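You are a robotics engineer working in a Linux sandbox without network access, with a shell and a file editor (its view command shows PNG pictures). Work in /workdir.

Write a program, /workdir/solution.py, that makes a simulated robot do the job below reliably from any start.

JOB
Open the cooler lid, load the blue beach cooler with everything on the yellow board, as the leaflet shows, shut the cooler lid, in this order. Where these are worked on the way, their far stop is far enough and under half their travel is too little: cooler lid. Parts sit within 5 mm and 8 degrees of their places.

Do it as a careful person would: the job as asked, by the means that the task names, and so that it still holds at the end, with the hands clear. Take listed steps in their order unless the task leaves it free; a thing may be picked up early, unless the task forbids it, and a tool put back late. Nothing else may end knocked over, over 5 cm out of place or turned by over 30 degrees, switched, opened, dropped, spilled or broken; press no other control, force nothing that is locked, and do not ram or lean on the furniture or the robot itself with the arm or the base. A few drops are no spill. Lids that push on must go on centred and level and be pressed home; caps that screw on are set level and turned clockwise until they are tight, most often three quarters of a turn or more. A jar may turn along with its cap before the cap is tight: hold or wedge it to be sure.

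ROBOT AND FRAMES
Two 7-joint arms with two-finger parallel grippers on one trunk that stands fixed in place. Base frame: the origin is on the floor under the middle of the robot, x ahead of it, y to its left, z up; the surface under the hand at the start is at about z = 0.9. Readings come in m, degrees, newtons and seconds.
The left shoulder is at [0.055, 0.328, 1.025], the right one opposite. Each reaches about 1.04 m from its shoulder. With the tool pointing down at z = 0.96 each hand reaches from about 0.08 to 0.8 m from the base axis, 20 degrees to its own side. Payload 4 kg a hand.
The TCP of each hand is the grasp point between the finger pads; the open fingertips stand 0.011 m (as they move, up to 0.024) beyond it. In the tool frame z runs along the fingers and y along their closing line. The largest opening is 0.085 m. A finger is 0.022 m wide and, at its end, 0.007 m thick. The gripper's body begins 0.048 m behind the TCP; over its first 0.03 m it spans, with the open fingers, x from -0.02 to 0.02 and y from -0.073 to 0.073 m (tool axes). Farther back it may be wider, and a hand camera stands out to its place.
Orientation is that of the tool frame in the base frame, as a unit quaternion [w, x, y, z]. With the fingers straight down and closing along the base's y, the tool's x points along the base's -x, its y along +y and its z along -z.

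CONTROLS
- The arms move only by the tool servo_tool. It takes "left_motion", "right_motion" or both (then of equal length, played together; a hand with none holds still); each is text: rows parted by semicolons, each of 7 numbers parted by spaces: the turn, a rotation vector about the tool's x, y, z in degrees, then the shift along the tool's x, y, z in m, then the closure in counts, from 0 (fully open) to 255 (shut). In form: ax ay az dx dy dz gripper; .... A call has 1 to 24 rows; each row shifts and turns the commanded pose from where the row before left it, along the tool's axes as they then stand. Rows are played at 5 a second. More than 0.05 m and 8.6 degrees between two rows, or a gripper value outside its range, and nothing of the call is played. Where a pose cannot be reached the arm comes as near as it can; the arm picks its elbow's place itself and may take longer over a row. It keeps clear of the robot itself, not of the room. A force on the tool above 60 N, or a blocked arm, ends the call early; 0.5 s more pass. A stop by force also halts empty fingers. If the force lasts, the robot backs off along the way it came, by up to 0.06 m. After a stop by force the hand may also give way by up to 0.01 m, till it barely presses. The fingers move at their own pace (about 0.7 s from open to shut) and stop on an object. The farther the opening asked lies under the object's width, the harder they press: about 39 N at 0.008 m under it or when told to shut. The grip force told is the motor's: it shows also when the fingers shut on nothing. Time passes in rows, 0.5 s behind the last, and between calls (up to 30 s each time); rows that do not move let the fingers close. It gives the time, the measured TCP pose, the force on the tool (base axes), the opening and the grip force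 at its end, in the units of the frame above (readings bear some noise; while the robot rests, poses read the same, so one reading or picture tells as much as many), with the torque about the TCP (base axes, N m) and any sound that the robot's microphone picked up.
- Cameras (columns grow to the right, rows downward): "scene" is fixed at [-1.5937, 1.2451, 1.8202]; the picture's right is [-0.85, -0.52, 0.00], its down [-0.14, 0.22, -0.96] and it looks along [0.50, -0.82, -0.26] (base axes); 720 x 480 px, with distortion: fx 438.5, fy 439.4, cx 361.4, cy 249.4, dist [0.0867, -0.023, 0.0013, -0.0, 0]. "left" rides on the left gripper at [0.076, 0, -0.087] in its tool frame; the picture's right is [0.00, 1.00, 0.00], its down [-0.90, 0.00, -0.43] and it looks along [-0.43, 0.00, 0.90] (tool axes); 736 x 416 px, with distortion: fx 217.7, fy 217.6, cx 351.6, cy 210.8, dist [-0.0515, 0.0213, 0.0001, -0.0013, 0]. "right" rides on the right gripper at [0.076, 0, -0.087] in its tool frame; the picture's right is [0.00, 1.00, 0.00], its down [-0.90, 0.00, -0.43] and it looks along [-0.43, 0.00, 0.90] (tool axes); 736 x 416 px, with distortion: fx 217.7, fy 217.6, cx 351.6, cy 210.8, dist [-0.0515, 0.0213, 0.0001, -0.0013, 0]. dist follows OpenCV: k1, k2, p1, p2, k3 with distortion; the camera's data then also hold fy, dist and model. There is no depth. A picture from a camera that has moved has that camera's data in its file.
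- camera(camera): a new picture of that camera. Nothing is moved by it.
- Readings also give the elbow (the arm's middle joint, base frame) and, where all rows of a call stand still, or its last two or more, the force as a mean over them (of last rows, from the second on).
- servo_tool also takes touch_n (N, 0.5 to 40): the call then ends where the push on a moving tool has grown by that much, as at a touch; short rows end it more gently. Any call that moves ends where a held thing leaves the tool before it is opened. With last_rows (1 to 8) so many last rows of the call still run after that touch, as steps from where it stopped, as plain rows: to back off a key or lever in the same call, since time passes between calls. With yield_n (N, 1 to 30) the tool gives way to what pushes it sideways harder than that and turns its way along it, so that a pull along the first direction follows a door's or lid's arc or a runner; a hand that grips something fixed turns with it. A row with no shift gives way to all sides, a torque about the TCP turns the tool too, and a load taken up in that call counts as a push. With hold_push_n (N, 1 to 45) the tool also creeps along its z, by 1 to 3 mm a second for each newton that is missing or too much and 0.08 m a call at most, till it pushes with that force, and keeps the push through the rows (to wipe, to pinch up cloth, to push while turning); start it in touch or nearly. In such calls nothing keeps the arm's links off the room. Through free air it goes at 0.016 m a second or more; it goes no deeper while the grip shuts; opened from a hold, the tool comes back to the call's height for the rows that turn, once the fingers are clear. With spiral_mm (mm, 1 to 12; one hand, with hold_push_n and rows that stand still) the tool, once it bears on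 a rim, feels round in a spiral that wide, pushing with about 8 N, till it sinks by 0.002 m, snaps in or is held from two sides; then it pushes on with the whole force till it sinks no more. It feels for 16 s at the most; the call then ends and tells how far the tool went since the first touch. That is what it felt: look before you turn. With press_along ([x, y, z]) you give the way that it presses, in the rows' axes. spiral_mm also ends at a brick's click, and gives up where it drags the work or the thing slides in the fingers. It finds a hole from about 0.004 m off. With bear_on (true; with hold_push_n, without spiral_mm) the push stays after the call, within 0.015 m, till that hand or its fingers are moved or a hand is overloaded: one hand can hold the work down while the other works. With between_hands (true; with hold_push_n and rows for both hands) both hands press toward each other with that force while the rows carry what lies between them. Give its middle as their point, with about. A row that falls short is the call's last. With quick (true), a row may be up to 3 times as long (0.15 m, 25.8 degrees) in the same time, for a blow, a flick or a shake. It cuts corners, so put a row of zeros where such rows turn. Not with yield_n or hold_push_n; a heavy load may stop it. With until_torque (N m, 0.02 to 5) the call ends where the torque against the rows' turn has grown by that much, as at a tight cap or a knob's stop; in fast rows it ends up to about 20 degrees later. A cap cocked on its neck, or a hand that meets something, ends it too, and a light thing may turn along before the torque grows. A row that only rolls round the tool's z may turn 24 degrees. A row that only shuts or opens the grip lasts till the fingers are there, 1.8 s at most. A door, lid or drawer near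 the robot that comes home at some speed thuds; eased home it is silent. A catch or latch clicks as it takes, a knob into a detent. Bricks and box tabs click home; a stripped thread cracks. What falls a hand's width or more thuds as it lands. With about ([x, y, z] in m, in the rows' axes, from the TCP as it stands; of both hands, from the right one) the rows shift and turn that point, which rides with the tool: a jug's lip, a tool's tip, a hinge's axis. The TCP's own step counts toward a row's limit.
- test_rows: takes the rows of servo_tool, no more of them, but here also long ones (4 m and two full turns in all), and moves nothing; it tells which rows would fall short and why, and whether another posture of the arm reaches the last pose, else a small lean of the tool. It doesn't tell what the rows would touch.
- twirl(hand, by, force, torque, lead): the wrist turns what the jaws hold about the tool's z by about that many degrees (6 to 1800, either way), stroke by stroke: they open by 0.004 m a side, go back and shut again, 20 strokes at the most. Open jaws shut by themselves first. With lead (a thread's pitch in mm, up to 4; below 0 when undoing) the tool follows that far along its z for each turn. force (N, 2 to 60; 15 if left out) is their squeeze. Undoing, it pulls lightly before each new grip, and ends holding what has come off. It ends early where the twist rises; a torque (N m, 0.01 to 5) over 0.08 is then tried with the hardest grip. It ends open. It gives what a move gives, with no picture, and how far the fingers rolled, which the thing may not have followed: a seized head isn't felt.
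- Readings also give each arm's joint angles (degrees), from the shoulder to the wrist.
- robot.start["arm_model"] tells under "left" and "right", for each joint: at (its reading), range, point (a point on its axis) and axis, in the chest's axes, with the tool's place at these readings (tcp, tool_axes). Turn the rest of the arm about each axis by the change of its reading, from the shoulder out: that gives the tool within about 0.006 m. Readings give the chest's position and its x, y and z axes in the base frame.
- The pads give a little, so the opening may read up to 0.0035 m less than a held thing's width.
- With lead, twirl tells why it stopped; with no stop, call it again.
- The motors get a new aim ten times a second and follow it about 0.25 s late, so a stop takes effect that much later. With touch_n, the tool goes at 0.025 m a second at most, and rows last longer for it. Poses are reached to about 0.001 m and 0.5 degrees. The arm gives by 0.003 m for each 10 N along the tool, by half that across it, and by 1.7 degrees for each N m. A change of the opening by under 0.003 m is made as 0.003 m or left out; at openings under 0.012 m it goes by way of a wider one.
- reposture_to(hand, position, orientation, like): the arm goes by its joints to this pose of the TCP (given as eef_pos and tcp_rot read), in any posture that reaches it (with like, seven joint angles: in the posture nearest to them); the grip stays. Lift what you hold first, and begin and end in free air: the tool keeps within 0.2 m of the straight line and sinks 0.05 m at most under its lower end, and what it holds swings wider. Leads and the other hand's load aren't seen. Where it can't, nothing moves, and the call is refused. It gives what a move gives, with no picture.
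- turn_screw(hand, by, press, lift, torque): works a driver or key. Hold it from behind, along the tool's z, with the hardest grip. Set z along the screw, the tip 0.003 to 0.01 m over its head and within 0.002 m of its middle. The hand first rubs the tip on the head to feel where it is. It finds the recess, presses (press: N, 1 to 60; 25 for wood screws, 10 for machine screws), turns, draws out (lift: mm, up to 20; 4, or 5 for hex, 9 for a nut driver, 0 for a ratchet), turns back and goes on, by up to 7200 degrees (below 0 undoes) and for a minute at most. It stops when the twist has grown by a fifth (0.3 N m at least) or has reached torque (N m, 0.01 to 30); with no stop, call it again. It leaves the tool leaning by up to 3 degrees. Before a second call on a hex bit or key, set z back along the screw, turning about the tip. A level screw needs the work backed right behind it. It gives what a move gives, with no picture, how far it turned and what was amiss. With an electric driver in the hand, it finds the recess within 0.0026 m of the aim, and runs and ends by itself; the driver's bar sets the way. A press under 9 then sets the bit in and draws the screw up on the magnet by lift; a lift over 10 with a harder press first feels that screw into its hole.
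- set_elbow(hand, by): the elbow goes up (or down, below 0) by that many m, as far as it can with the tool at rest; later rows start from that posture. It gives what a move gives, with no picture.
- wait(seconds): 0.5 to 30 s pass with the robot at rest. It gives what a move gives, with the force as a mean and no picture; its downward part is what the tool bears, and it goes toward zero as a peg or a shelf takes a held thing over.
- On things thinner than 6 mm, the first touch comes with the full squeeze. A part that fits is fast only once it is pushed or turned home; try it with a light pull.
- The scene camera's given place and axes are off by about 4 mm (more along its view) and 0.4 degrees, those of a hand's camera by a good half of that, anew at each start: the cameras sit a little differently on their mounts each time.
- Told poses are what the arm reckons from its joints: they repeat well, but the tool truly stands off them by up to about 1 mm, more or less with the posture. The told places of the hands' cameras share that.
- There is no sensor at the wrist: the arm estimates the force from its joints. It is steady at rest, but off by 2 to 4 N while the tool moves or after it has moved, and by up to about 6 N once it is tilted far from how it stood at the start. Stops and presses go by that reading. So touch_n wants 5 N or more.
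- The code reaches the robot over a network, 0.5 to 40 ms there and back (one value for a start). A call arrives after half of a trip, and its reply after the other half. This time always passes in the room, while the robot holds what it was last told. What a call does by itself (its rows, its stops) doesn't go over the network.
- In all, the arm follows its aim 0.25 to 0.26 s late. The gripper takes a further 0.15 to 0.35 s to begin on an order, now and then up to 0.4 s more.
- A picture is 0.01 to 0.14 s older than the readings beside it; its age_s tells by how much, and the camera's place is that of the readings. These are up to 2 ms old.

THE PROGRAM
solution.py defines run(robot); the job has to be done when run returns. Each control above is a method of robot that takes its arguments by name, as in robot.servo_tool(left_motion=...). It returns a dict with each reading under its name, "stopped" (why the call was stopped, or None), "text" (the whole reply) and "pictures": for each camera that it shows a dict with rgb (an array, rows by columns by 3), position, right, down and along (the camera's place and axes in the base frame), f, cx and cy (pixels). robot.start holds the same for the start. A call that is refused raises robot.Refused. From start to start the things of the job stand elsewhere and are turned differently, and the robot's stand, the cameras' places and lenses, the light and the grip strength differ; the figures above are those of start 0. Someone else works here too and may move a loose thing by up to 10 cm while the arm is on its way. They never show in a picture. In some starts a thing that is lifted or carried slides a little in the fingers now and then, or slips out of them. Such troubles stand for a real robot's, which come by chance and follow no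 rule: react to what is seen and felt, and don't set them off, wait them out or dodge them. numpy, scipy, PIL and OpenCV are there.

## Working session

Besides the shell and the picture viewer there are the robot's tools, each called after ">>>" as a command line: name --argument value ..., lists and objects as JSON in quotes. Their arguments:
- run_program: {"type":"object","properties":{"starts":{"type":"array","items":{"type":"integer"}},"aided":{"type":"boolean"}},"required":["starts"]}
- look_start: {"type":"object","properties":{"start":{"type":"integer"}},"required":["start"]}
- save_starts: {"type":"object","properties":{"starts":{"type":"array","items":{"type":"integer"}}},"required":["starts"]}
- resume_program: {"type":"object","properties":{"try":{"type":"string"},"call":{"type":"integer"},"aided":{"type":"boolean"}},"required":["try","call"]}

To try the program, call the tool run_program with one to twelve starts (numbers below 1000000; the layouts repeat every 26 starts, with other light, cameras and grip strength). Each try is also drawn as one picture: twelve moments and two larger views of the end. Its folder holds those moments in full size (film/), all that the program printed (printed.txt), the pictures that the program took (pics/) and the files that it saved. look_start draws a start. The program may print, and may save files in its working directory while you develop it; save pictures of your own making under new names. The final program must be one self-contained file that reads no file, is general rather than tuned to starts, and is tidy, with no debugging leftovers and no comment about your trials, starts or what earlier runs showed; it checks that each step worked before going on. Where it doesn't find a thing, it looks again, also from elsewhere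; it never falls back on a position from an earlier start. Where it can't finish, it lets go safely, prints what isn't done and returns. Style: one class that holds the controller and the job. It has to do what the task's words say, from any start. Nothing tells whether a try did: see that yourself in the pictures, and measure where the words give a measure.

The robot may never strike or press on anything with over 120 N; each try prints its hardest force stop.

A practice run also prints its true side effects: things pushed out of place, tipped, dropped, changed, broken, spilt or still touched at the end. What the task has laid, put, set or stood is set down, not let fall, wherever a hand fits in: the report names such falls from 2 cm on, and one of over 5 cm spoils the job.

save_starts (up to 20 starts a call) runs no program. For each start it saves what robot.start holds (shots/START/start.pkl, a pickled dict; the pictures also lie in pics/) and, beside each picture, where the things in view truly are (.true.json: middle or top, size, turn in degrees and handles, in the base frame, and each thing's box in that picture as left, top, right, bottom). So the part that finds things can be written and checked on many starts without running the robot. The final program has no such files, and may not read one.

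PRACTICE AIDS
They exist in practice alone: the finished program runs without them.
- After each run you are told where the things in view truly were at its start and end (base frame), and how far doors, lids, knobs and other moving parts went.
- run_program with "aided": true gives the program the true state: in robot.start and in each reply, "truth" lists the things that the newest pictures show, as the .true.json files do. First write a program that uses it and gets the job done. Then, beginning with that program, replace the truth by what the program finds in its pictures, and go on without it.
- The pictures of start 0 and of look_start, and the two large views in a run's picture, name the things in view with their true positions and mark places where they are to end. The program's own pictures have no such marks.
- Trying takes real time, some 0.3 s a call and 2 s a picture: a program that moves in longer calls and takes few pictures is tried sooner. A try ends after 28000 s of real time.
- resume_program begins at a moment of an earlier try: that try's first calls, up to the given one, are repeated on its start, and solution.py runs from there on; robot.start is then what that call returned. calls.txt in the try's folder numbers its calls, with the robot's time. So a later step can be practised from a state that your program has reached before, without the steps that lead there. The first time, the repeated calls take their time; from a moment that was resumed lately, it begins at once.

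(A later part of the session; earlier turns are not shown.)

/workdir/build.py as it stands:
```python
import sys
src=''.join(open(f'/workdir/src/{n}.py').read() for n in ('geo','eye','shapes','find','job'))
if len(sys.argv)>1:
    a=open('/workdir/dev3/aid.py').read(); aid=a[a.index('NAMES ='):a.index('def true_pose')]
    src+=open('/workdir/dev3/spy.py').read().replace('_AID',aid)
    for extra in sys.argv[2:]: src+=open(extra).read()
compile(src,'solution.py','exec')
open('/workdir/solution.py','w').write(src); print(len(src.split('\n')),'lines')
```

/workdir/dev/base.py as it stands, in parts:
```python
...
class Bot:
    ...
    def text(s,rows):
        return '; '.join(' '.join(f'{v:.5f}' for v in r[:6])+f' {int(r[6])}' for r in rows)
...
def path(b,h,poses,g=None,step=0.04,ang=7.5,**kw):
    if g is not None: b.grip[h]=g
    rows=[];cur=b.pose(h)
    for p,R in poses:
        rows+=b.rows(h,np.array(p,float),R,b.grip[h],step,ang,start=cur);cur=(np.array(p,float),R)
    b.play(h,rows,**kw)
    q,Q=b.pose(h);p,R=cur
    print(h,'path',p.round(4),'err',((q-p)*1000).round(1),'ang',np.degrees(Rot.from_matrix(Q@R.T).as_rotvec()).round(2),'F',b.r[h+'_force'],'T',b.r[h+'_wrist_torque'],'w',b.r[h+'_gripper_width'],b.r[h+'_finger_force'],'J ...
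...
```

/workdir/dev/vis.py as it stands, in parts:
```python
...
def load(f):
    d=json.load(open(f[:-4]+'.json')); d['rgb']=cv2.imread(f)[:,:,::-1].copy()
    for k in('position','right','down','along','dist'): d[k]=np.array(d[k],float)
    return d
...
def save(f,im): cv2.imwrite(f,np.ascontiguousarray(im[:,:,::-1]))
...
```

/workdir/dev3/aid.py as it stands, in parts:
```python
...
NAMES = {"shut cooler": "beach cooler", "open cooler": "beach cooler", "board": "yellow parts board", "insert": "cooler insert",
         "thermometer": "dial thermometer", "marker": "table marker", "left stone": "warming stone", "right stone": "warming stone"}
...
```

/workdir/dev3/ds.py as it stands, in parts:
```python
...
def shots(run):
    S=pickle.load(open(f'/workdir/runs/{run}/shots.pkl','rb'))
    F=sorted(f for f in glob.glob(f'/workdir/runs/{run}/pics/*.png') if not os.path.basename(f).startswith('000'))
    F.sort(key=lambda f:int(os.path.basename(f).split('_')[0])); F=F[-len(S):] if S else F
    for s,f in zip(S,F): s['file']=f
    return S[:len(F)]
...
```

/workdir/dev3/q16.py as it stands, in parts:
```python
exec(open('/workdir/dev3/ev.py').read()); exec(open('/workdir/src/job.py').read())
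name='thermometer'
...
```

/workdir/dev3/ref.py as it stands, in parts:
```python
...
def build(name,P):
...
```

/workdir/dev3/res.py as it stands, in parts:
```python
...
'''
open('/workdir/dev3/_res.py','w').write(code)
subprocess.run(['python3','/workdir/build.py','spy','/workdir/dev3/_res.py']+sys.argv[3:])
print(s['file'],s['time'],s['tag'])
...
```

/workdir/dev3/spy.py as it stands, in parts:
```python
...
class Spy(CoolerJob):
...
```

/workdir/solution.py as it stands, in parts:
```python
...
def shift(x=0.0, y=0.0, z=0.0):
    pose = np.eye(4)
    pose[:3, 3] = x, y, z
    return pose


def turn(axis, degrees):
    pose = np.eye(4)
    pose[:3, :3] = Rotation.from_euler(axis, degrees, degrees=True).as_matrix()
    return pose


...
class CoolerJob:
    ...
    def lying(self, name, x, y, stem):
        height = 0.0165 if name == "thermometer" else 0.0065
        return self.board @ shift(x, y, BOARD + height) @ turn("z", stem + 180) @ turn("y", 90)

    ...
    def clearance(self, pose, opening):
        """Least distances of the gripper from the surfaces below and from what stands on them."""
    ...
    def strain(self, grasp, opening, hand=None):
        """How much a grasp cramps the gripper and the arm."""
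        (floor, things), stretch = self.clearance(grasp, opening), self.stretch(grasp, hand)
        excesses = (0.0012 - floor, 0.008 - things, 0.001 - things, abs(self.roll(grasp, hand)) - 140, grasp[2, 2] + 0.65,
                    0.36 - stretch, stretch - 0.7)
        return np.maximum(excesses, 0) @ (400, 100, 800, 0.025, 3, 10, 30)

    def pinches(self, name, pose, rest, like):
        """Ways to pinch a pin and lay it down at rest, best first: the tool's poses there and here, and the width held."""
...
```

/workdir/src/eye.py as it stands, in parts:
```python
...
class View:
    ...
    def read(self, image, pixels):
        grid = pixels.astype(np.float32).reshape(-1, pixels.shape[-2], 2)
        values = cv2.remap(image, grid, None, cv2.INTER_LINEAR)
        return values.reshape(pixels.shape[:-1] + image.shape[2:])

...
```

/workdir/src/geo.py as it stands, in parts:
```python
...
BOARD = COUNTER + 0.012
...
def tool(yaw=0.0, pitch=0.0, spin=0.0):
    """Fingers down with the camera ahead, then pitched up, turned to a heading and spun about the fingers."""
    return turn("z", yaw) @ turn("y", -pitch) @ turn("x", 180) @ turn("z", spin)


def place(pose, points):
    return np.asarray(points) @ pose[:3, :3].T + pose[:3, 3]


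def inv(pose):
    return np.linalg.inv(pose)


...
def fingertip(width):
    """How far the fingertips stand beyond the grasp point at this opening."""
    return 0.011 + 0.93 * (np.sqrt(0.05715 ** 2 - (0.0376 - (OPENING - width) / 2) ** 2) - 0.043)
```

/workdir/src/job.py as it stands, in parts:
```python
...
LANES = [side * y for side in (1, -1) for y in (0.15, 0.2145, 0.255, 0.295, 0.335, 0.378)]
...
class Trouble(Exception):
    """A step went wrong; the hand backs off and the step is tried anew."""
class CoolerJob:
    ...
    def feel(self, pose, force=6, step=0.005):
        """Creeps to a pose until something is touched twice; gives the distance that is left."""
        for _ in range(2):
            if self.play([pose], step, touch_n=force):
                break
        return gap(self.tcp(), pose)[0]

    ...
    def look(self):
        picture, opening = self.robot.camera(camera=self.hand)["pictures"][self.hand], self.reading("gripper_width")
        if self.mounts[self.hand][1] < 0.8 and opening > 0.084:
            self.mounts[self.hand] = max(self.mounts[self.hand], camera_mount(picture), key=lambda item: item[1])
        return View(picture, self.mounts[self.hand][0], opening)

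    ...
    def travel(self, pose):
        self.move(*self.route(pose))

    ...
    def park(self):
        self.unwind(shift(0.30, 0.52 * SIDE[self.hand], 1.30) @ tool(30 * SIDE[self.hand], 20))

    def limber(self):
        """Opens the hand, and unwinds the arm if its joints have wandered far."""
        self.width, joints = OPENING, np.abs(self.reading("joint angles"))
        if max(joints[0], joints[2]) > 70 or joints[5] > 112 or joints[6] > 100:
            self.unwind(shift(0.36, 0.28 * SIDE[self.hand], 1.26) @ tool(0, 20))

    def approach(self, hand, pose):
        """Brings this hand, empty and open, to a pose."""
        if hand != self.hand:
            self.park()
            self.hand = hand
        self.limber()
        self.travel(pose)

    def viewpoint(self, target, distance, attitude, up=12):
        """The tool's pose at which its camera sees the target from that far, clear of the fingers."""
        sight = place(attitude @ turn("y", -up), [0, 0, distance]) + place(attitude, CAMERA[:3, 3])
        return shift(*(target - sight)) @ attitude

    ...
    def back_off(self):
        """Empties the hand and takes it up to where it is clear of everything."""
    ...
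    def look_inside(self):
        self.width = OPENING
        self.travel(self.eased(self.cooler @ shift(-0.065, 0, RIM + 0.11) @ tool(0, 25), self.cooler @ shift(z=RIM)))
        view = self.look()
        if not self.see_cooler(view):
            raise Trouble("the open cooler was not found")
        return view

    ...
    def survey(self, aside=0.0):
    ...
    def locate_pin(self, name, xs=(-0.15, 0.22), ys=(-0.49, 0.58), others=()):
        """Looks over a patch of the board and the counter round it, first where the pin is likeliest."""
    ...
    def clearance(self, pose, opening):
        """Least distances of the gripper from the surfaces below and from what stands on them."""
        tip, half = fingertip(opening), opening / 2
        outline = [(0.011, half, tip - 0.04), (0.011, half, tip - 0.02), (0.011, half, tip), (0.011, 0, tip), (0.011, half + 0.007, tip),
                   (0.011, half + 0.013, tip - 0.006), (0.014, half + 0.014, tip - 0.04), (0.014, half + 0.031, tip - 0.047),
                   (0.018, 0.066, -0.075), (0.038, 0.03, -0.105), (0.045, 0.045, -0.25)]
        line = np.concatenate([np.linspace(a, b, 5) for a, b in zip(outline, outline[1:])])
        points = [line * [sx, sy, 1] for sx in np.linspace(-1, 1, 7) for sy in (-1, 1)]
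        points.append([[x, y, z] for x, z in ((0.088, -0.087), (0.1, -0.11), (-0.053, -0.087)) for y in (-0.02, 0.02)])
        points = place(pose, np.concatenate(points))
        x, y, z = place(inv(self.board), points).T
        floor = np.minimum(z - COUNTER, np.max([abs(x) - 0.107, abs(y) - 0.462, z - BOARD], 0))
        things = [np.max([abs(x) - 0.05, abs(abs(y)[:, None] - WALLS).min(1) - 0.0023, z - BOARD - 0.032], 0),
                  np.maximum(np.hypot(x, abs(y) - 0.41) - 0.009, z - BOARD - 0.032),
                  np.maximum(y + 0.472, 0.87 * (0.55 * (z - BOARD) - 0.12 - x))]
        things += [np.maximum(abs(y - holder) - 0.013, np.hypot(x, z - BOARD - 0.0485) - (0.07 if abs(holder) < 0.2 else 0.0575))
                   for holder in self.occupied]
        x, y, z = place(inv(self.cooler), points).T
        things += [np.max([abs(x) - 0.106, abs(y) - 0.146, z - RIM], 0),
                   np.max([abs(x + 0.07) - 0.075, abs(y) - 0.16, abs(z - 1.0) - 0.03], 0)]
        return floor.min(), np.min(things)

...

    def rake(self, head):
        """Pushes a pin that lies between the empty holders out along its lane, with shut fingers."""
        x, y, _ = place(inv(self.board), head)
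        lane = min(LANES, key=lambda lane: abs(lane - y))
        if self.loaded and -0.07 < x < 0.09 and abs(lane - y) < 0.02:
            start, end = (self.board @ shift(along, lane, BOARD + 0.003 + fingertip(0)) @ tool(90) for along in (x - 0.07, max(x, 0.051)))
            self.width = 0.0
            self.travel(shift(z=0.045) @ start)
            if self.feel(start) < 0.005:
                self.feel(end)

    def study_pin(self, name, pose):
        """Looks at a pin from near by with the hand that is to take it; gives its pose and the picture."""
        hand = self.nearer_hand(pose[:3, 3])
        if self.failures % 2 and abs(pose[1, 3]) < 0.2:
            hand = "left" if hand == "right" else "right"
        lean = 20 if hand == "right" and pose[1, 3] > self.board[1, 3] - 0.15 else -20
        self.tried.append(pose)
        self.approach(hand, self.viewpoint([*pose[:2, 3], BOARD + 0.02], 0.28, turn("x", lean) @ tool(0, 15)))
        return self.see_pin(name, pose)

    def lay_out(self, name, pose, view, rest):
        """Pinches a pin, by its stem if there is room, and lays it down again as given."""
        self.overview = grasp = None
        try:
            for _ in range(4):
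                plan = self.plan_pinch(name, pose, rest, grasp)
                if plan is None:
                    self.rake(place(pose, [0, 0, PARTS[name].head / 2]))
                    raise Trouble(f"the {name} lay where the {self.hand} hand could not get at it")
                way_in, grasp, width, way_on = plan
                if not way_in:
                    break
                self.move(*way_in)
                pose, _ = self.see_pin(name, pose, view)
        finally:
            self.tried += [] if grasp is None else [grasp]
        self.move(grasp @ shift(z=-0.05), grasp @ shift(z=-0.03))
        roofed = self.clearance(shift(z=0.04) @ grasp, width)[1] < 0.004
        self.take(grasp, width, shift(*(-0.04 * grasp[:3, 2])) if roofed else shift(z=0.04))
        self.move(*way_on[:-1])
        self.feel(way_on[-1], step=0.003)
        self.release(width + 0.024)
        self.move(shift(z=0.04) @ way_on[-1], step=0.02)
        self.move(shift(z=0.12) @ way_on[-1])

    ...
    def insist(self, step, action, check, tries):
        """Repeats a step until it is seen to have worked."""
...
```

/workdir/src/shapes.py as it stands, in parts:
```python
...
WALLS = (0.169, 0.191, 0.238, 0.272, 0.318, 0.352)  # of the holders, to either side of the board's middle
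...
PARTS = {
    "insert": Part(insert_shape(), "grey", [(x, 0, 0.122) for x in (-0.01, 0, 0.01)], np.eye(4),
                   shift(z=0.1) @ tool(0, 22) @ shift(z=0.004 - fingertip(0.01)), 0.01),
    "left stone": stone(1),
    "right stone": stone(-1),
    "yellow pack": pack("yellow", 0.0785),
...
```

```bash
cd /workdir && cat > dev3/y1.py <<'E'
import sys; sys.path.insert(0,'/workdir')
from solution import *
j=CoolerJob.__new__(CoolerJob)
j.board=shift(0.335,-0.134)@turn('z',-1); j.cooler=shift(0.607,-0.206); j.hand='left'; j.tried=[]; j.failures=1; j.occupied=set(); j.loaded=['x']
for name in ('marker','thermometer'):
  for y in (0.15,0.2145,0.255,0.292,0.335,0.378):
    for x,stem in ((0,0),(0,180),(0.04,0),(0.04,180),(-0.04,0)):
      pose=j.lying(name,x,y,stem-4); rest=j.lying(name,0,0.085,98)
      o=j.pinches(name,pose,rest,None)
      s=''
      for g,d,w in o[:3]:
          s+=f" | w{w} clr{np.round(np.array(j.clearance(g,w+0.01))*1000,1)} str{j.strain(g,w+0.01):.2f} z{g[:3,2].round(2)}"
      print(name,y,x,stem,len(o),s)
E
python3 dev3/y1.py
```

```text
marker 0.15 0 0 10  | w0.006 clr[-1.8  0.7] str2.15 z[ 0.04  0.41 -0.91] | w0.006 clr[-1.8  0.6] str2.27 z[ 0.04  0.41 -0.91] | w0.006 clr[ 1.  -1.3] str2.87 z[ 0.02  0.21 -0.98]
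marker 0.15 0 180 1  | w0.006 clr[ 2.5 -2.2] str3.58 z[-0. -0. -1.]
marker 0.15 0.04 0 35  | w0.006 clr[ 2.5 13.5] str0.08 z[ 0.  0. -1.] | w0.006 clr[1.3 7.1] str0.09 z[ 0.26 -0.02 -0.97] | w0.006 clr[ 2.5 13.5] str0.00 z[ 0.  0. -1.]
marker 0.15 0.04 180 1  | w0.006 clr[ 2.5 -2.2] str3.58 z[-0. -0. -1.]
marker 0.15 -0.04 0 11  | w0.006 clr[-1.8  0.7] str2.15 z[ 0.04  0.41 -0.91] | w0.006 clr[-1.8  0.7] str2.15 z[ 0.04  0.41 -0.91] | w0.006 clr[ 1.  -1.3] str2.87 z[ 0.02  0.21 -0.98]
marker 0.2145 0 0 6  | w0.03 clr[ 1.5 -0.7] str2.32 z[ 0.  0. -1.] | w0.03 clr[ 1.5 -0.7] str2.27 z[ 0.  0. -1.] | w0.03 clr[ 2.2 -0.9] str2.40 z[ 0.26 -0.02 -0.97]
marker 0.2145 0 180 5  | w0.03 clr[ 1.5 -0.7] str2.27 z[-0. -0. -1.] | w0.03 clr[ 2.2 -0.7] str2.27 z[ 0.26 -0.02 -0.97] | w0.03 clr[ 2.2 -0.9] str2.40 z[-0.26  0.02 -0.97]
marker 0.2145 0.04 0 35  | w0.006 clr[ 1.3 13.6] str0.00 z[-0.26  0.02 -0.97] | w0.006 clr[ 2.5 10.5] str0.00 z[ 0.  0. -1.] | w0.006 clr[ 2.5 10.5] str0.24 z[ 0.  0. -1.]
marker 0.2145 0.04 180 9  | w0.03 clr[1.5 0.3] str1.35 z[-0. -0. -1.] | w0.03 clr[2.2 0.3] str1.33 z[-0.26  0.02 -0.97] | w0.03 clr[2.2 0.2] str1.38 z[ 0.26 -0.02 -0.97]
marker 0.2145 -0.04 0 8  | w0.03 clr[1.5 0.3] str1.35 z[ 0.  0. -1.] | w0.03 clr[2.2 0.3] str1.44 z[ 0.26 -0.02 -0.97] | w0.03 clr[1.5 0.3] str1.35 z[ 0.  0. -1.]
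marker 0.255 0 0 0 
marker 0.255 0 180 1  | w0.006 clr[ 2.5 -2.2] str3.60 z[-0. -0. -1.]
marker 0.255 0.04 0 37  | w0.006 clr[ 1.3 13.6] str0.00 z[-0.26  0.02 -0.97] | w0.006 clr[ 2.5 10.5] str0.00 z[ 0.  0. -1.] | w0.006 clr[ 2.5 10.5] str0.35 z[ 0.  0. -1.]
marker 0.255 0.04 180 5  | w0.03 clr[ 1.5 -0.7] str2.26 z[-0. -0. -1.] | w0.03 clr[ 2.2 -0.8] str2.30 z[ 0.26 -0.02 -0.97] | w0.03 clr[ 2.2 -1. ] str2.47 z[-0.26  0.02 -0.97]
marker 0.255 -0.04 0 5  | w0.03 clr[ 1.5 -0.7] str2.33 z[ 0.  0. -1.] | w0.03 clr[ 1.5 -0.7] str2.26 z[ 0.  0. -1.] | w0.03 clr[ 2.2 -0.8] str2.30 z[-0.26  0.02 -0.97]
marker 0.292 0 0 0 
marker 0.292 0 180 0 
marker 0.292 0.04 0 33  | w0.006 clr[ 1.3 13.6] str0.00 z[-0.26  0.02 -0.97] | w0.006 clr[ 2.5 10.5] str0.00 z[ 0.  0. -1.] | w0.006 clr[ 2.5 10.5] str0.47 z[ 0.  0. -1.]
marker 0.292 0.04 180 0 
marker 0.292 -0.04 0 0 
marker 0.335 0 0 0 
marker 0.335 0 180 1  | w0.006 clr[ 2.5 -2.2] str3.60 z[-0. -0. -1.]
marker 0.335 0.04 0 38  | w0.006 clr[ 1.3 13.6] str0.00 z[-0.26  0.02 -0.97] | w0.006 clr[ 2.5 10.5] str0.00 z[ 0.  0. -1.] | w0.006 clr[ 1.  10.8] str0.09 z[ 0.02  0.21 -0.98]
marker 0.335 0.04 180 3  | w0.03 clr[ 1.5 -0.7] str2.26 z[-0. -0. -1.] | w0.03 clr[ 2.2 -0.8] str2.39 z[ 0.26 -0.02 -0.97] | w0.03 clr[ 2.2 -1. ] str2.47 z[-0.26  0.02 -0.97]
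marker 0.335 -0.04 0 4  | w0.03 clr[ 2.2 -0.8] str2.30 z[-0.26  0.02 -0.97] | w0.03 clr[ 1.5 -0.7] str2.46 z[ 0.  0. -1.] | w0.03 clr[ 1.5 -0.7] str2.85 z[ 0.  0. -1.]
marker 0.378 0 0 17  | w0.006 clr[1.  1.1] str0.78 z[-0.02 -0.21 -0.98] | w0.006 clr[2.5 0.3] str1.36 z[ 0.  0. -1.] | w0.006 clr[1.  1.1] str1.74 z[-0.02 -0.21 -0.98]
marker 0.378 0 180 18  | w0.006 clr[4.  2.7] str0.59 z[-0. -0. -1.] | w0.006 clr[1.3 2.5] str0.55 z[-0.26  0.02 -0.97] | w0.006 clr[1.  5.7] str0.59 z[-0.02 -0.21 -0.98]
marker 0.378 0.04 0 38  | w0.006 clr[ 1.3 13.6] str0.00 z[-0.26  0.02 -0.97] | w0.006 clr[ 2.5 10.5] str0.00 z[ 0.  0. -1.] | w0.006 clr[1.  9.6] str0.09 z[ 0.02  0.21 -0.98]
marker 0.378 0.04 180 16  | w0.006 clr[2.5 2.5] str0.55 z[-0. -0. -1.] | w0.006 clr[1. 4.] str0.49 z[-0.02 -0.21 -0.98] | w0.006 clr[1.3 2. ] str0.60 z[-0.26  0.02 -0.97]
marker 0.378 -0.04 0 9  | w0.006 clr[1.  2.1] str0.87 z[-0.02 -0.21 -0.98] | w0.006 clr[2.5 0.3] str1.45 z[ 0.  0. -1.] | w0.006 clr[1.  2.1] str1.84 z[-0.02 -0.21 -0.98]
thermometer 0.15 0 0 49  | w0.006 clr[5.7 2.5] str0.55 z[ 0.05  0.59 -0.81] | w0.006 clr[3.5 2.3] str0.57 z[-0.21  0.59 -0.78] | w0.006 clr[5.7 3. ] str0.50 z[ 0.05  0.59 -0.81]
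thermometer 0.15 0 180 25  | w0.006 clr[ 5.7 -0.1] str1.65 z[ 0.05  0.59 -0.81] | w0.006 clr[ 5.7 -0.1] str1.65 z[ 0.05  0.59 -0.81] | w0.006 clr[ 3.5 -0.5] str2.05 z[-0.21  0.59 -0.78]
thermometer 0.15 0.04 0 63  | w0.006 clr[ 5.6 12.7] str0.00 z[ 0.02  0.21 -0.98] | w0.006 clr[6.  8.6] str0.00 z[ 0.26 -0.02 -0.97] | w0.006 clr[3.1 7. ] str0.10 z[ 0.04  0.41 -0.91]
thermometer 0.15 0.04 180 31  | w0.006 clr[ 5.7 -0.1] str1.65 z[ 0.05  0.59 -0.81] | w0.006 clr[ 5.7 -0.1] str1.65 z[ 0.05  0.59 -0.81] | w0.006 clr[ 3.5 -0.5] str2.05 z[-0.21  0.59 -0.78]
thermometer 0.15 -0.04 0 51  | w0.006 clr[5.7 2.5] str0.55 z[ 0.05  0.59 -0.81] | w0.006 clr[3.5 2.3] str0.57 z[-0.21  0.59 -0.78] | w0.006 clr[3.5 3.4] str0.46 z[-0.21  0.59 -0.78]
thermometer 0.2145 0 0 41  | w0.006 clr[ 4.5 -0.4] str1.99 z[-0.05 -0.59 -0.81] | w0.006 clr[ 2.5 -0.9] str2.39 z[-0.22  0.41 -0.88] | w0.006 clr[ 4.5 -0.9] str2.39 z[ 0.05  0.59 -0.81]
thermometer 0.2145 0 180 41  | w0.006 clr[ 2.5 -1.1] str2.58 z[-0.22  0.41 -0.88] | w0.006 clr[ 5.  -1.3] str2.80 z[ 0.04  0.41 -0.91] | w0.006 clr[ 9.5 -1.3] str2.81 z[ 0.02  0.21 -0.98]
thermometer 0.2145 0.04 0 80  | w0.006 clr[3.1 8.4] str0.00 z[ 0.04  0.41 -0.91] | w0.006 clr[1.2 8.1] str0.00 z[ 0.05  0.59 -0.81] | w0.006 clr[ 5.6 10.9] str0.06 z[ 0.02  0.21 -0.98]
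thermometer 0.2145 0.04 180 42  | w0.032 clr[ 9.6 -0.5] str2.04 z[-0. -0. -1.] | w0.032 clr[ 7.  -0.5] str2.03 z[-0.26  0.02 -0.97] | w0.032 clr[ 7.  -0.5] str2.04 z[ 0.26 -0.02 -0.97]
thermometer 0.2145 -0.04 0 41  | w0.032 clr[ 9.6 -0.5] str2.04 z[ 0.  0. -1.] | w0.006 clr[ 2.5 -0.9] str2.39 z[-0.22  0.41 -0.88] | w0.006 clr[ 4.5 -0.9] str2.39 z[ 0.05  0.59 -0.81]
thermometer 0.255 0 0 8  | w0.006 clr[ 3.1 -1.9] str3.33 z[-0.24  0.22 -0.94] | w0.006 clr[ 2.9 -2.1] str3.46 z[ 0.05  0.59 -0.81] | w0.006 clr[ 3.1 -1.9] str3.52 z[-0.24  0.22 -0.94]
thermometer 0.255 0 180 12  | w0.006 clr[ 3.1 -1.8] str3.19 z[-0.24  0.22 -0.94] | w0.006 clr[ 1.2 -2.1] str3.47 z[ 0.05  0.59 -0.81] | w0.006 clr[ 0.8 -1.7] str3.34 z[-0.22  0.41 -0.88]
thermometer 0.255 0.04 0 81  | w0.006 clr[3.1 8.8] str0.00 z[ 0.04  0.41 -0.91] | w0.006 clr[ 6.  12.2] str0.00 z[-0.26  0.02 -0.97] | w0.006 clr[ 3.1 12.3] str0.00 z[-0.24  0.22 -0.94]
thermometer 0.255 0.04 180 17  | w0.032 clr[ 5.2 -1. ] str2.46 z[-0.24  0.22 -0.94] | w0.032 clr[ 3.1 -1.1] str2.59 z[-0.45  0.22 -0.86] | w0.032 clr[ 9.3 -1.2] str2.71 z[ 0.02  0.21 -0.98]
thermometer 0.255 -0.04 0 10  | w0.006 clr[ 3.1 -1.9] str3.33 z[-0.24  0.22 -0.94] | w0.006 clr[ 3.1 -1.9] str3.45 z[-0.24  0.22 -0.94] | w0.006 clr[ 2.9 -2.1] str3.46 z[ 0.05  0.59 -0.81]
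thermometer 0.292 0 0 15  | w0.006 clr[ 5.7 -0.9] str2.43 z[-0.05 -0.59 -0.81] | w0.006 clr[ 1.2 -1.7] str3.16 z[ 0.05  0.59 -0.81] | w0.006 clr[ 8.3 -1.6] str3.02 z[-0.24  0.22 -0.94]
thermometer 0.292 0 180 29  | w0.006 clr[ 2.9 -0.7] str2.56 z[-0.05 -0.59 -0.81] | w0.006 clr[ 4.3 -1. ] str2.51 z[-0.22  0.41 -0.88] | w0.006 clr[ 8.2 -1.1] str2.62 z[ 0.04  0.41 -0.91]
thermometer 0.292 0.04 0 84  | w0.006 clr[1.2 8.1] str0.00 z[ 0.05  0.59 -0.81] | w0.006 clr[ 6.  12.2] str0.00 z[-0.26  0.02 -0.97] | w0.006 clr[3.1 8.4] str0.08 z[ 0.04  0.41 -0.91]
thermometer 0.292 0.04 180 29  | w0.006 clr[ 2.9 -0.7] str2.21 z[-0.05 -0.59 -0.81] | w0.006 clr[ 4.3 -1. ] str2.51 z[-0.22  0.41 -0.88] | w0.006 clr[ 5.  -1.3] str2.81 z[-0.04 -0.41 -0.91]
thermometer 0.292 -0.04 0 14  | w0.006 clr[ 5.7 -0.9] str2.78 z[-0.05 -0.59 -0.81] | w0.006 clr[ 1.2 -1.7] str3.16 z[ 0.05  0.59 -0.81] | w0.006 clr[ 8.3 -1.6] str3.02 z[-0.24  0.22 -0.94]
thermometer 0.335 0 0 3  | w0.006 clr[ 3.1 -1.9] str3.33 z[-0.24  0.22 -0.94] | w0.006 clr[ 2.9 -2.1] str3.46 z[ 0.05  0.59 -0.81] | w0.006 clr[ 5.6 -2. ] str3.40 z[-0.22  0.41 -0.88]
thermometer 0.335 0 180 10  | w0.006 clr[ 3.1 -1.8] str3.19 z[-0.24  0.22 -0.94] | w0.006 clr[ 1.2 -2.1] str3.47 z[ 0.05  0.59 -0.81] | w0.006 clr[ 0.8 -1.7] str3.34 z[-0.22  0.41 -0.88]
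thermometer 0.335 0.04 0 83  | w0.006 clr[ 6.  12.2] str0.00 z[-0.26  0.02 -0.97] | w0.006 clr[ 3.1 12.3] str0.00 z[-0.24  0.22 -0.94] | w0.006 clr[ 3.1 12.2] str0.00 z[-0.28 -0.18 -0.94]
thermometer 0.335 0.04 180 14  | w0.032 clr[ 5.2 -1. ] str2.46 z[-0.24  0.22 -0.94] | w0.032 clr[ 3.1 -1.1] str2.59 z[-0.45  0.22 -0.86] | w0.032 clr[ 9.3 -1.2] str2.71 z[ 0.02  0.21 -0.98]
thermometer 0.335 -0.04 0 5  | w0.006 clr[ 3.1 -1.9] str3.33 z[-0.24  0.22 -0.94] | w0.006 clr[ 2.9 -2.1] str3.46 z[ 0.05  0.59 -0.81] | w0.006 clr[ 3.1 -2.3] str3.67 z[ 0.04  0.41 -0.91]
thermometer 0.378 0 0 58  | w0.006 clr[3.5 4.9] str0.31 z[-0.31 -0.54 -0.78] | w0.006 clr[5.7 6.1] str0.19 z[-0.05 -0.59 -0.81] | w0.006 clr[1.7 3.4] str0.46 z[-0.51 -0.48 -0.71]
thermometer 0.378 0 180 61  | w0.006 clr[2.9 8.5] str0.30 z[-0.05 -0.59 -0.81] | w0.006 clr[8.5 2.7] str0.56 z[-0. -0. -1.] | w0.006 clr[3.1 4. ] str0.40 z[-0.28 -0.18 -0.94]
thermometer 0.378 0.04 0 84  | w0.006 clr[ 6.  12.2] str0.00 z[-0.26  0.02 -0.97] | w0.006 clr[ 3.1 12.3] str0.00 z[-0.24  0.22 -0.94] | w0.006 clr[ 3.1 12.2] str0.00 z[-0.28 -0.18 -0.94]
thermometer 0.378 0.04 180 52  | w0.006 clr[3.1 3.9] str0.41 z[-0.04 -0.41 -0.91] | w0.006 clr[1.2 4.1] str0.39 z[-0.05 -0.59 -0.81] | w0.006 clr[5.6 5.4] str0.26 z[-0.29 -0.37 -0.88]
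thermometer 0.378 -0.04 0 48  | w0.006 clr[6.9 1.1] str0.69 z[-0.28 -0.18 -0.94] | w0.006 clr[7.6 1.1] str0.80 z[-0.02 -0.21 -0.98] | w0.006 clr[8.2 2.2] str0.76 z[-0.04 -0.41 -0.91]
```

```bash
cd /workdir && python3 - <<'E'
from PIL import Image, ImageDraw
import glob
fs=['334_left','374_left','412_left','474_left']
W=Image.new('RGB',(1400,1000))
for i,f in enumerate(fs):
    im=Image.open(f'runs/062_start154/pics/{f}.png').convert('RGB').crop((247,150,457,300)).resize((700,500),Image.BICUBIC); ImageDraw.Draw(im).text((5,5),f,fill='red'); W.paste(im,((i%2)*700,(i//2)*500))
W.save('v/b.png')
E
```

```text
(no output)
```

View /workdir/v/b.png

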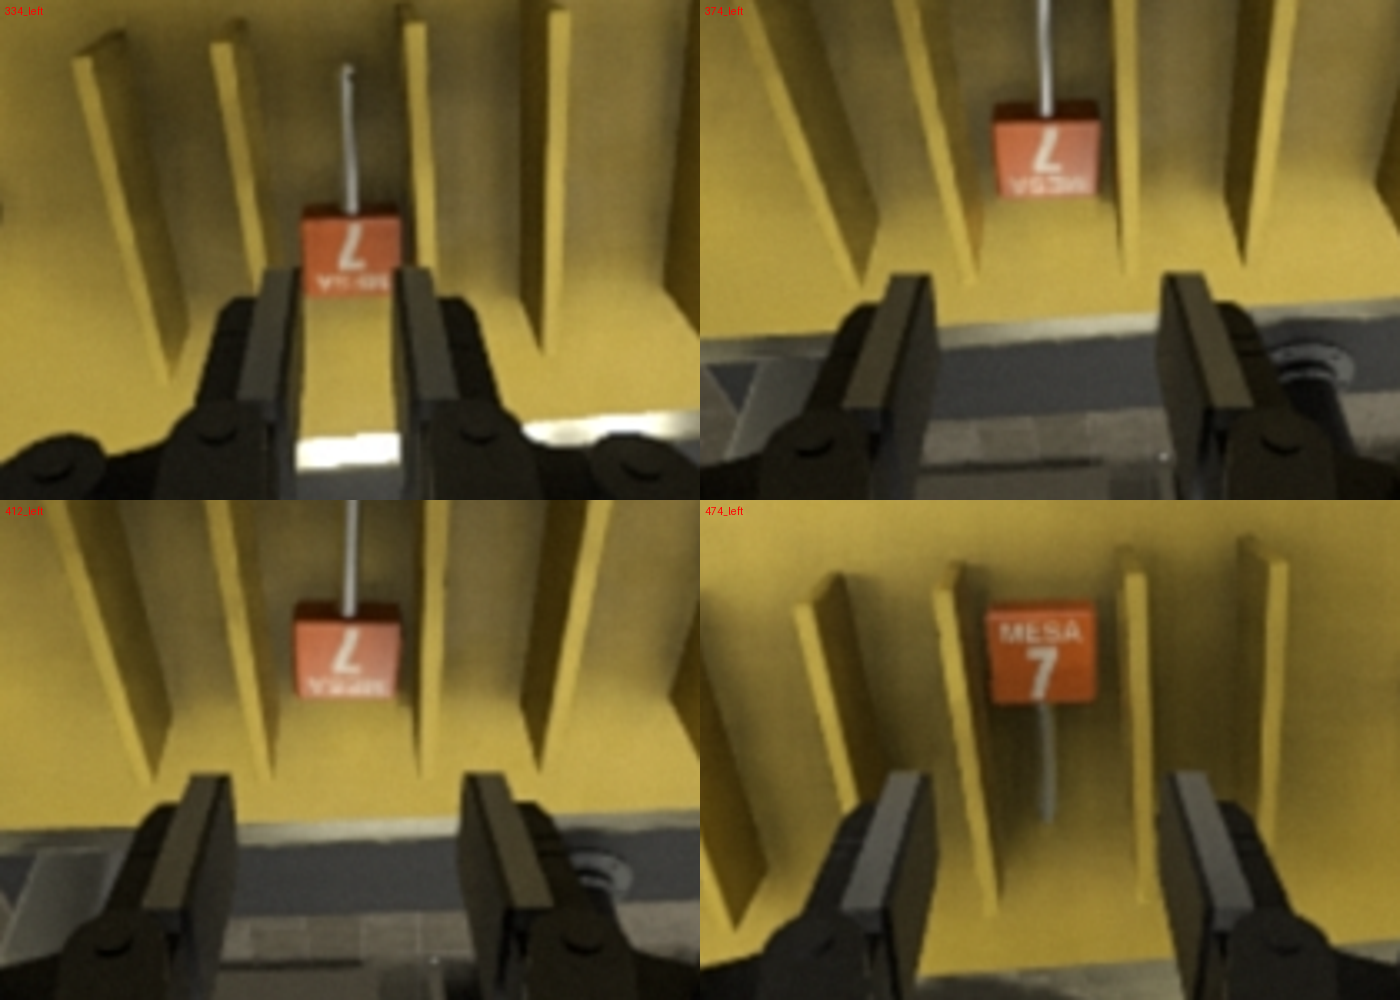

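```bash
cd /workdir && cat dev3/ev.py; ls dev3/w*.py | head -20; grep -l "def practice" dev3/*.py; cat dev3/x1.py | head -40; sed -n 195,250p runs/062_start154/calls.txt | grep -n "camera\|reposture" 
```

```text
import sys,time; sys.path[:0]=['/workdir/dev3','/workdir']
from ds import *
from tools_m import montage
exec(open('/workdir/src/geo.py').read()+open('/workdir/src/eye.py').read()+open('/workdir/src/shapes.py').read()+open('/workdir/src/find.py').read())
np.set_printoptions(precision=4,suppress=True,linewidth=170)
PINS={n:dict(stem=0.044) for n in ("thermometer","marker")}
_a=open('/workdir/dev3/aid.py').read(); exec(_a[:_a.index('class Aided')])
FP,FM=pickle.load(open('/workdir/dev3/fing.pkl','rb'))
SC=np.repeat([1e-3,np.pi/180],3)
BIAS=np.eye(4)
if os.path.exists('/workdir/dev3/bias.npy'): BIAS=nudge(np.load('/workdir/dev3/bias.npy'))
_M=pickle.load(open('/workdir/dev3/mounts.pkl','rb')) if os.path.exists('/workdir/dev3/mounts.pkl') else {}
def mount(run,h):
    run=next((r for r,k in _M if k==h and r.split('start')[1]==run.split('start')[1] and not np.allclose(_M[r,k],np.eye(4))),run)
    if (run,h) not in _M:
        st=run.split('start')[1]; f=f'/workdir/shots/{st}/start.pkl'
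        P=[pickle.load(open(f,'rb'))['pictures'][h]] if os.path.exists(f) else [pic(s) for s in shots(run) if s['hand']==h and s['width']>0.084][:3]
        _M[run,h]=max((camera_mount(p) for p in P),key=lambda m:m[1])[0] if P else np.eye(4); pickle.dump(_M,open('/workdir/dev3/mounts.pkl','wb'))
    return _M[run,h]
RUNS=sorted({r for r,h in FM if h=='right' and not r.startswith('013')})
def sel(name,tags,runs=None):
    for run in runs or RUNS:
        for s in shots(run):
            if name in s['name'] and any(s['tag']==t or (t.endswith('*') and s['tag'].startswith(t[:-1])) for t in tags):
                s['run']=run; yield s
def view(s): return View(pic(s),mount(s['run'],s['hand']),s['width'])
def overlay(v,items,size=None,k=4,gamma=1.0,others=(),centre=None):
    P=np.concatenate([v.project(v.outline(sh,T,2.5,others)[0]) for sh,T in items])
    if centre is None: centre=(P.min(0)+P.max(0))/2 if len(P) else (352,208)
    if size is None: size=np.ptp(P,axis=0)+30
    o=np.round(np.array(centre)-np.array(size)/2).astype(int); w,h=map(int,size)
    M=np.array([[k,0,-o[0]*k+(k-1)/2],[0,k,-o[1]*k+(k-1)/2]],float)
    im=cv2.warpAffine(np.clip(255*(np.maximum(v.rgb,0)/255)**gamma,0,255).astype(np.uint8)[:,:,::-1].copy(),M,(w*k,h*k),flags=cv2.INTER_CUBIC)
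    for p in P:
        x,y=np.round(M@[*p,1]).astype(int)
        if 0<=y<h*k-1 and 0<=x<w*k-1: im[y:y+2,x:x+2]=(255,0,255)
    return im
dev3/w.py
dev3/w1.py
dev3/w10.py
dev3/w11.py
dev3/w2.py
dev3/w3.py
dev3/w4.py
dev3/w5.py
dev3/w6.py
dev3/w7.py
dev3/w8.py
dev3/w9.py
dev3/_x.py
dev3/x3.py
dev3/x5.py
dev3/x6.py
dev3/x7.py
dev3/x9.py

def run(robot):
    j = CoolerJob(robot); j.hand = "right"
    def rows(poses):
        out, here = [], j.tcp()
        for p in poses:
            c = offset(inv(here) @ p); out.append(" ".join(f"{v:.5f}" for v in np.r_[np.degrees(c[3:]), c[:3]]) + " 0"); here = p
        return "; ".join(out)
    import time
    for poses in ([shift(0.4, -0.3, 1.2) @ j.tcp()[:, :] @ inv(shift(*j.tcp()[:3,3])) @ np.eye(4)] * 0 + [shift(z=0.05) @ j.tcp()],
                  [shift(z=0.05) @ j.tcp(), shift(0.6, 0, 0) @ j.tcp(), shift(0.1) @ j.tcp()],
                  [j.tcp() @ turn("z", 90), j.tcp() @ turn("z", 170)], [j.tcp() @ turn("z", -90), j.tcp() @ turn("z", -170)],
                  [shift(-0.3, 0.3, 0) @ j.tcp()]):
        t = time.time()
        try:
            r = robot.test_rows(right_motion=rows(poses)); print({k: v for k, v in r.items() if k != "pictures"}, time.time() - t)
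        except robot.Refused as e: print("REF", e)
    print(robot.start["arm_model"])
    print(robot.wait(seconds=0.5)["time_s"])
2:196 350.3 s camera
11:205 367.4 s camera
13:207 370.2 s camera
21:215 380.4 s camera
29:223 390.2 s camera
37:231 400.2 s camera
45:239 409.3 s camera
47:241 410.5 s camera
49:243 414.8 s reposture_to
51:245 417.6 s camera
53:247 420.6 s camera
56:250 426.4 s camera
```

```bash
cd /workdir && grep -n "^def \|^class " src/find.py src/eye.py; sed -n '/^def pin_poses/,/^def find_dial/p' src/find.py; sed -n '/^def find_pins/,/^def find_dial/p' src/find.py | head -80
```

```text
src/find.py:3:def camera_mount(picture):
src/find.py:11:def turns(axis, angles):
src/find.py:15:def seek(view, shape, frame, x, y, attitudes, step, spread, others=(), about=(0, 0, 0), count=2, keep=None):
src/find.py:26:def shade(view, part, pose, colour=None):
src/find.py:31:def find_cooler(view, near, shut, x, y):
src/find.py:37:def find_lid(view, cooler):
src/find.py:43:def find_standing(view, part, board, frame, x, y, attitudes, step, count=2, least=0.57):
src/find.py:51:def find_fallen(views, name, board, y):
src/find.py:87:def overshoot(view, pose):
src/find.py:95:def find_held(view, part, guess, dangling=False):
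src/find.py:109:def find_dial(view, seat):
src/find.py:124:def find_board(view, near):
src/find.py:138:def ground(board, points):
src/find.py:143:def rested(board, shape, pose):
src/find.py:149:def spot_pins(view, name, board, x, y):
src/find.py:192:def fit_pin(views, name, board, guess, others=()):
src/find.py:217:def find_pins(view, name, board, others, x, y, guesses=()):
src/eye.py:9:class Shape:
src/eye.py:76:def circle(radius, x=0.0, y=0.0, count=24):
src/eye.py:81:def rounded(x, y, radius):
src/eye.py:86:class View:
src/eye.py:169:def lattice(x=0.0, y=0.0, z=0.0, step=0.002):
src/eye.py:174:def search(views, shape, poses, shifts, others=(), pitch=5, blur=1.0, toll=0.0):
src/eye.py:194:def fit(views, shape, guess, spread, others=(), reaches=(3, 2, 1.5, 1.5), about=(0, 0, 0)):
def find_pins(view, name, board, others, x, y, guesses=()):
    """What looks like the pin in a patch of the board's frame, clear of the other things: merit, support and pose of each."""
    spots = spot_pins(view, name, board, x, y)
    for other, where in others:
        eye = place(inv(where), view.pose[:3, 3])
        spots = [spot for spot in spots if not other.covers(eye, place(inv(where) @ spot[1], [[0, 0, 0]]))[0]]
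    fits = [(score, *fit_pin([view], name, board, guess)) for score, guess in spots[:3] + [(0.45, guess) for guess in guesses]]
    return [(2 * score + support, support, pose) for score, pose, support in fits]
```

```bash
cd /workdir && cp src/job.py src_old/job_062.py && python3 - <<'E'
s=open('src/job.py').read()
s=s.replace("""        things = [np.max([abs(x) - 0.05, abs(abs(y)[:, None] - WALLS).min(1) - 0.0023, z - BOARD - 0.032], 0),
""","""        walls = np.max([abs(x) - 0.05, abs(abs(y)[:, None] - WALLS).min(1) - 0.0023, z - BOARD - 0.032], 0)
        things = [np.minimum(walls, 3 * walls),  # thin as they are, they stop a finger like anything else
""")
old=s[s.index("    def rake(self, head):"):s.index("    def study_pin(")]
new='''    def rake(self, head):
        """If a pin lies between the empty holders, pushes it out along its lane with shut fingers."""
        x, y, z = place(inv(self.board), head)
        lane = min(LANES, key=lambda lane: abs(lane - y))
        if self.loaded and -0.07 < x < 0.09 and abs(lane - y) < 0.02 and z < BOARD + 0.03:
            start, end = (self.board @ shift(along, lane, BOARD + 0.003 + fingertip(0)) @ tool(90) for along in (x - 0.07, max(x, 0.051)))
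            self.width = 0.0
            self.travel(shift(z=0.045) @ start)
            if self.feel(start) < 0.005:
                self.feel(end)
            raise Trouble("it lay between the holders and had to be pushed out")

'''
s=s.replace(old,new)
s=s.replace("""                if plan is None:
                    self.rake(place(pose, [0, 0, PARTS[name].head / 2]))
                    raise Trouble(f"the {name} lay where the {self.hand} hand could not get at it")
""","""                if plan is None or (self.failures < 6 and self.clearance(plan[1], self.width)[1] < 0.001):
                    self.rake(place(pose, [0, 0, PARTS[name].head / 2]))
                if plan is None:
                    raise Trouble(f"the {name} lay where the {self.hand} hand could not get at it")
""")
open('src/job.py','w').write(s)
E
cat > dev3/res2.py <<'E'
# usage: res2.py cooler_x cooler_y board_x board_y n_loaded pin seed rounds : practise recovering a pin that was let fall over the holders
import sys,subprocess
cx,cy,bx,by=map(float,sys.argv[1:5]); n=int(sys.argv[5]); name=sys.argv[6]; seed=int(sys.argv[7]); rounds=int(sys.argv[8])
code=f'''
def run(robot):
    global camera_mount
    real = camera_mount; robot.start["pictures"] = dict(left=0, right=0)
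    camera_mount = lambda p: (np.eye(4), 0.0)
    j = Spy(robot); camera_mount = real
    j.state = robot.wait(seconds=0.5); j.hand = "right"; j.cooler = shift({cx}, {cy}); j.occupied = set(); j.loaded = list(PARTS)[:{n}]
    name = {name!r}; rng = np.random.default_rng({seed}); j.step = name
    try:
        j.hand = "left"; j.park(); j.hand = "right"; j.limber(); j.look_inside(); j.look_inside(); j.survey()
        rest = j.lying(name, 0, 0.085, 98)
        def true():
            t = [t for t in j.last if NAMES[name] == t["name"]]
            return t and (place(inv(j.board), t[0]["centre"]).round(3), t[0]["yaw"], t[0].get("tilt"))
        def fetch(to):
            pose = j.locate_pin(name)
            if pose is None: raise Trouble("not found")
            seen = j.study_pin(name, pose)
            if to is rest: print("    lies", true())
            j.lay_out(name, *seen, to); j.likely[name] = place(inv(j.board), to[:3, 3])[1]
        def there():
            j.approach("right", j.viewpoint(rest[:3, 3], 0.25, tool(90, 35))); j.look(); t = true()
            return bool(t) and np.linalg.norm(t[0] - place(inv(j.board), rest[:3, 3])) < 0.03
        for k in range({rounds}):
            t0 = j.state["time_s"]; ok = j.insist(name, lambda: fetch(rest), there, 9); print("ROUND", k, ok, j.failures, round(j.state["time_s"] - t0))
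            if not ok or k == {rounds} - 1: break
            side = 1 if name == "marker" else -1
            y = side * rng.uniform(0.15, 0.39); x = rng.uniform(-0.04, 0.04); a = rng.choice([0, 180]) + rng.normal() * 30
            to = shift(z=rng.uniform(0.04, 0.06)) @ j.lying(name, x, y, a); print("drop", round(x, 3), round(y, 3), round(a))
            j.failures = 0; j.tried = []
            try: fetch(to)
            except Trouble as e: print("drop trouble", e); j.back_off()
    except Exception as e: print("CRASH", j.state["time_s"], repr(e)[:200], [(f.name, f.lineno) for f in traceback.extract_tb(e.__traceback__)])
    pickle.dump(j.shots, open("shots.pkl", "wb"))
'''
open('/workdir/dev3/_res.py','w').write(code)
subprocess.run(['python3','/workdir/build.py','spy','/workdir/dev3/_res.py'])
E
python3 dev3/res2.py 0.607 -0.206 0.335 -0.134 8 marker 1 9; sed -n 1,8p dev3/aid.py
```

```text
1600 lines

import pickle, traceback
NAMES = {"shut cooler": "beach cooler", "open cooler": "beach cooler", "board": "yellow parts board", "insert": "cooler insert",
         "thermometer": "dial thermometer", "marker": "table marker", "left stone": "warming stone", "right stone": "warming stone"}
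def things(r):
    t = r.get("truth") or []
    return t if isinstance(t, list) else t["things"]
def true_pose(name, ts, near=None, board=None):
```

>>> resume_program --try "062_start154" --call 263 --aided true

```text
start 154: the program ran to its end; ended at 1646 s after 548 calls; force stops 0; side effects: none; picture: runs/063_start154/film.png
truly, at the start (base frame, m): cooler lid middle [0.603, -0.205, 1.078], turned to -0.0 degrees (shut 0.0, open 108.0); cooler insert middle [0.345, -0.107, 0.972], turned 1.0 degrees; warming stone middle [0.338, 0.046, 0.965], turned -91.0 degrees; warming stone middle [0.332, -0.314, 0.965], turned -91.0 degrees; yellow tortilla pack middle [0.331, -0.389, 0.965], turned -91.0 degrees; blue tortilla pack middle [0.34, 0.201, 0.965], turned -91.0 degrees; red tortilla pack middle [0.329, -0.469, 0.965], turned -91.0 degrees; green tortilla pack middle [0.339, 0.121, 0.965], turned -91.0 degrees; dial thermometer middle [0.299, -0.249, 0.928], turned -114.0 degrees; table marker middle [0.329, 0.252, 0.918], turned -105.0 degrees; cooler handle middle [0.507, -0.205, 1.0], turned to 112.0 degrees (shut 112.0, open 0.0); dial middle [0.54, 0.34, 0.948], turned to 0.0 degrees (shut 0.0, open 355.0); kitchen timer middle [0.54, 0.34, 0.917], turned -100.0 degrees; yellow parts board middle [0.335, -0.134, 0.922], turned -91.0 degrees; beach cooler middle [0.605, -0.205, 0.982], turned -90.0 degrees; press lever middle [0.659, -0.459, 0.939], turned to 183.0 degrees (shut 0.0, open 183.0)
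truly, at the end (base frame, m): cooler lid middle [0.756, -0.206, 1.166], turned to 108.0 degrees (shut 0.0, open 108.0); cooler insert middle [0.607, -0.206, 0.979], turned -90.0 degrees; warming stone middle [0.605, -0.097, 0.991], turned -90.0 degrees; warming stone middle [0.608, -0.315, 0.991], turned -90.0 degrees; yellow tortilla pack middle [0.606, -0.127, 0.991], turned -90.0 degrees; blue tortilla pack middle [0.606, -0.171, 0.991], turned -89.0 degrees; red tortilla pack middle [0.607, -0.239, 0.991], turned -90.0 degrees; green tortilla pack middle [0.608, -0.285, 0.991], turned -90.0 degrees; dial thermometer middle [0.655, -0.206, 1.002], turned -88.0 degrees; table marker middle [0.33, -0.052, 0.918], turned 178.0 degrees; yellow parts board middle [0.335, -0.134, 0.922], turned -91.0 degrees; cooler handle middle [0.506, -0.206, 1.0], turned to 112.0 degrees (shut 112.0, open 0.0); beach cooler middle [0.604, -0.206, 0.982], turned -90.0 degrees; middle drawer middle [0.369, -0.318, 0.754], slid to 0.0 (shut 0.0, open 0.38); tortilla middle [0.566, 0.1, 0.906], its own corners [[0.619, 0.055, 0.906], [0.61, 0.153, 0.906], [0.512, 0.145, 0.906], [0.521, 0.046, 0.906]], 100% lying open; white plate middle [0.566, 0.1, 0.91], turned -90.0 degrees
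truly, parts that move: cooler lid turns from 0 (shut) to 108 (open) degrees: -0 at the start, -0 to 108 on the way, 108 at the end; cooler handle turns from 112 (shut) to 0 (open) degrees: 112 at the start, 112 to 112 on the way, 112 at the end; dial turns from 0 (shut) to 355 (open) degrees: 0 at the start, 0 to 0 on the way, 0 at the end; press lever turns from 0 (shut) to 183 (open) degrees: 183 at the start, 183 to 183 on the way, 183 at the end; middle drawer slides from 0 (shut) to 380 (open) mm: 0 at the start, 0 to 0 on the way, 0 at the end; left drawer slides from 0 (shut) to 380 (open) mm: 0 at the start, 0 to 0 on the way, 0 at the end; kitchen scale tare button slides from 0 (shut) to 2 (open) mm: -0 at the start, -0 to -0 on the way, -0 at the end
    lies (array([-0.   ,  0.293,  0.917]), 86.0, 90)
marker: it lay between the holders and had to be pushed out
   at 487 shot 4 fetch>lay_out>rake
    lies (array([0.099, 0.294, 0.917]), 89.0, 90)
ROUND 0 True 1 110
drop 0.036 0.273 -39
    lies (array([0.028, 0.299, 0.947]), 7.0, 180)
marker: the marker is no longer where it was
   at 640 shot 16 fetch>lay_out>see_pin>see_pin
    lies (array([0.028, 0.299, 0.947]), 7.0, 180)
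marker: the fingers met something on their way
   at 698 shot 20 fetch>lay_out>take
    lies (array([0.028, 0.299, 0.947]), 7.0, 180)
ROUND 1 True 2 170
drop 0.026 0.252 17
    lies (array([0.044, 0.264, 0.926]), -159.0, 90)
ROUND 2 True 0 51
drop 0.02 0.157 158
    lies (array([-0.019,  0.132,  0.917]), 67.0, 90)
ROUND 3 True 0 38
drop -0.004 0.223 181
    lies (array([-0.013,  0.219,  0.926]), 166.0, 90)
marker: it lay between the holders and had to be pushed out
   at 1005 shot 45 fetch>lay_out>rake
    lies (array([0.093, 0.215, 0.924]), 174.0, 80)
ROUND 4 True 1 109
drop -0.019 0.199 -8
    lies (array([-0.004,  0.217,  0.917]), 98.0, 90)
marker: it lay between the holders and had to be pushed out
   at 1158 shot 55 fetch>lay_out>rake
    lies (array([0.098, 0.213, 0.918]), 88.0, 91)
ROUND 5 True 1 119
drop 0.037 0.385 123
drop trouble the part slipped out of the fingers
   at 1271 shot 63 lay_out>play>play
    lies (array([0.026, 0.075, 0.917]), -167.0, 90)
ROUND 6 True 0 45
drop -0.027 0.216 -4
    lies (array([0.001, 0.216, 0.917]), -94.0, 90)
marker: it lay between the holders and had to be pushed out
   at 1406 shot 72 fetch>lay_out>rake
    lies (array([0.097, 0.218, 0.918]), -91.0, 91)
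ROUND 7 True 1 120
drop 0.022 0.3 241
    lies (array([0.014, 0.279, 0.945]), 92.0, 127)
1552 OFF pin marker [3. 3. 3.] -4
marker: the fingers did not close on the part
   at 1561 shot 83 fetch>lay_out>take
    lies (array([0.018, 0.279, 0.944]), 89.0, 126)
1609 OFF pin marker [-0. -8.  6.] -1
ROUND 8 True 1 119
```

```bash
cd /workdir && for r in runs/061_*; do t=$(grep "STEP thermometer" $r/log.txt | awk '{print $1}'); m=$(grep "STEP marker" $r/log.txt | awk '{print $1}'); python3 - <<E
import pickle
s=pickle.load(open("$r/shots.pkl","rb"))[-1]
L=[l.split() for l in open("$r/calls.txt") if l[0].isdigit()]
f=lambda t:[l for l in L if abs(float(l[1])-t)<0.2][-1][0]
print("$r", f($t), f($m), s['cooler'][:2,3].round(3), s['board'][:2,3].round(3))
E
done
```

```text
runs/061_start144 164 256 [ 0.601 -0.208] [ 0.333 -0.152]
runs/061_start156 176 251 [ 0.604 -0.254] [ 0.342 -0.19 ]
runs/061_start161 173 246 [ 0.653 -0.059] [ 0.383 -0.004]
runs/061_start163 169 245 [ 0.603 -0.053] [0.334 0.002]
runs/061_start164 157 233 [ 0.654 -0.21 ] [ 0.384 -0.147]
runs/061_start167 190 277 [ 0.6   -0.106] [ 0.332 -0.057]
runs/061_start170 161 256 [ 0.603 -0.202] [ 0.334 -0.149]
runs/061_start174 194 281 [ 0.603 -0.056] [0.341 0.01 ]
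runs/061_start175 157 232 [ 0.602 -0.21 ] [ 0.355 -0.118]
runs/061_start176 161 236 [ 0.704 -0.256] [ 0.429 -0.187]
runs/061_start248 160 236 [ 0.603 -0.204] [ 0.334 -0.152]
runs/061_start274 173 249 [ 0.601 -0.204] [ 0.335 -0.151]
```

```bash
cd /workdir && python3 dev3/res2.py 0.653 -0.059 0.383 -0.004 7 thermometer 2 13
```

```text
1600 lines
```

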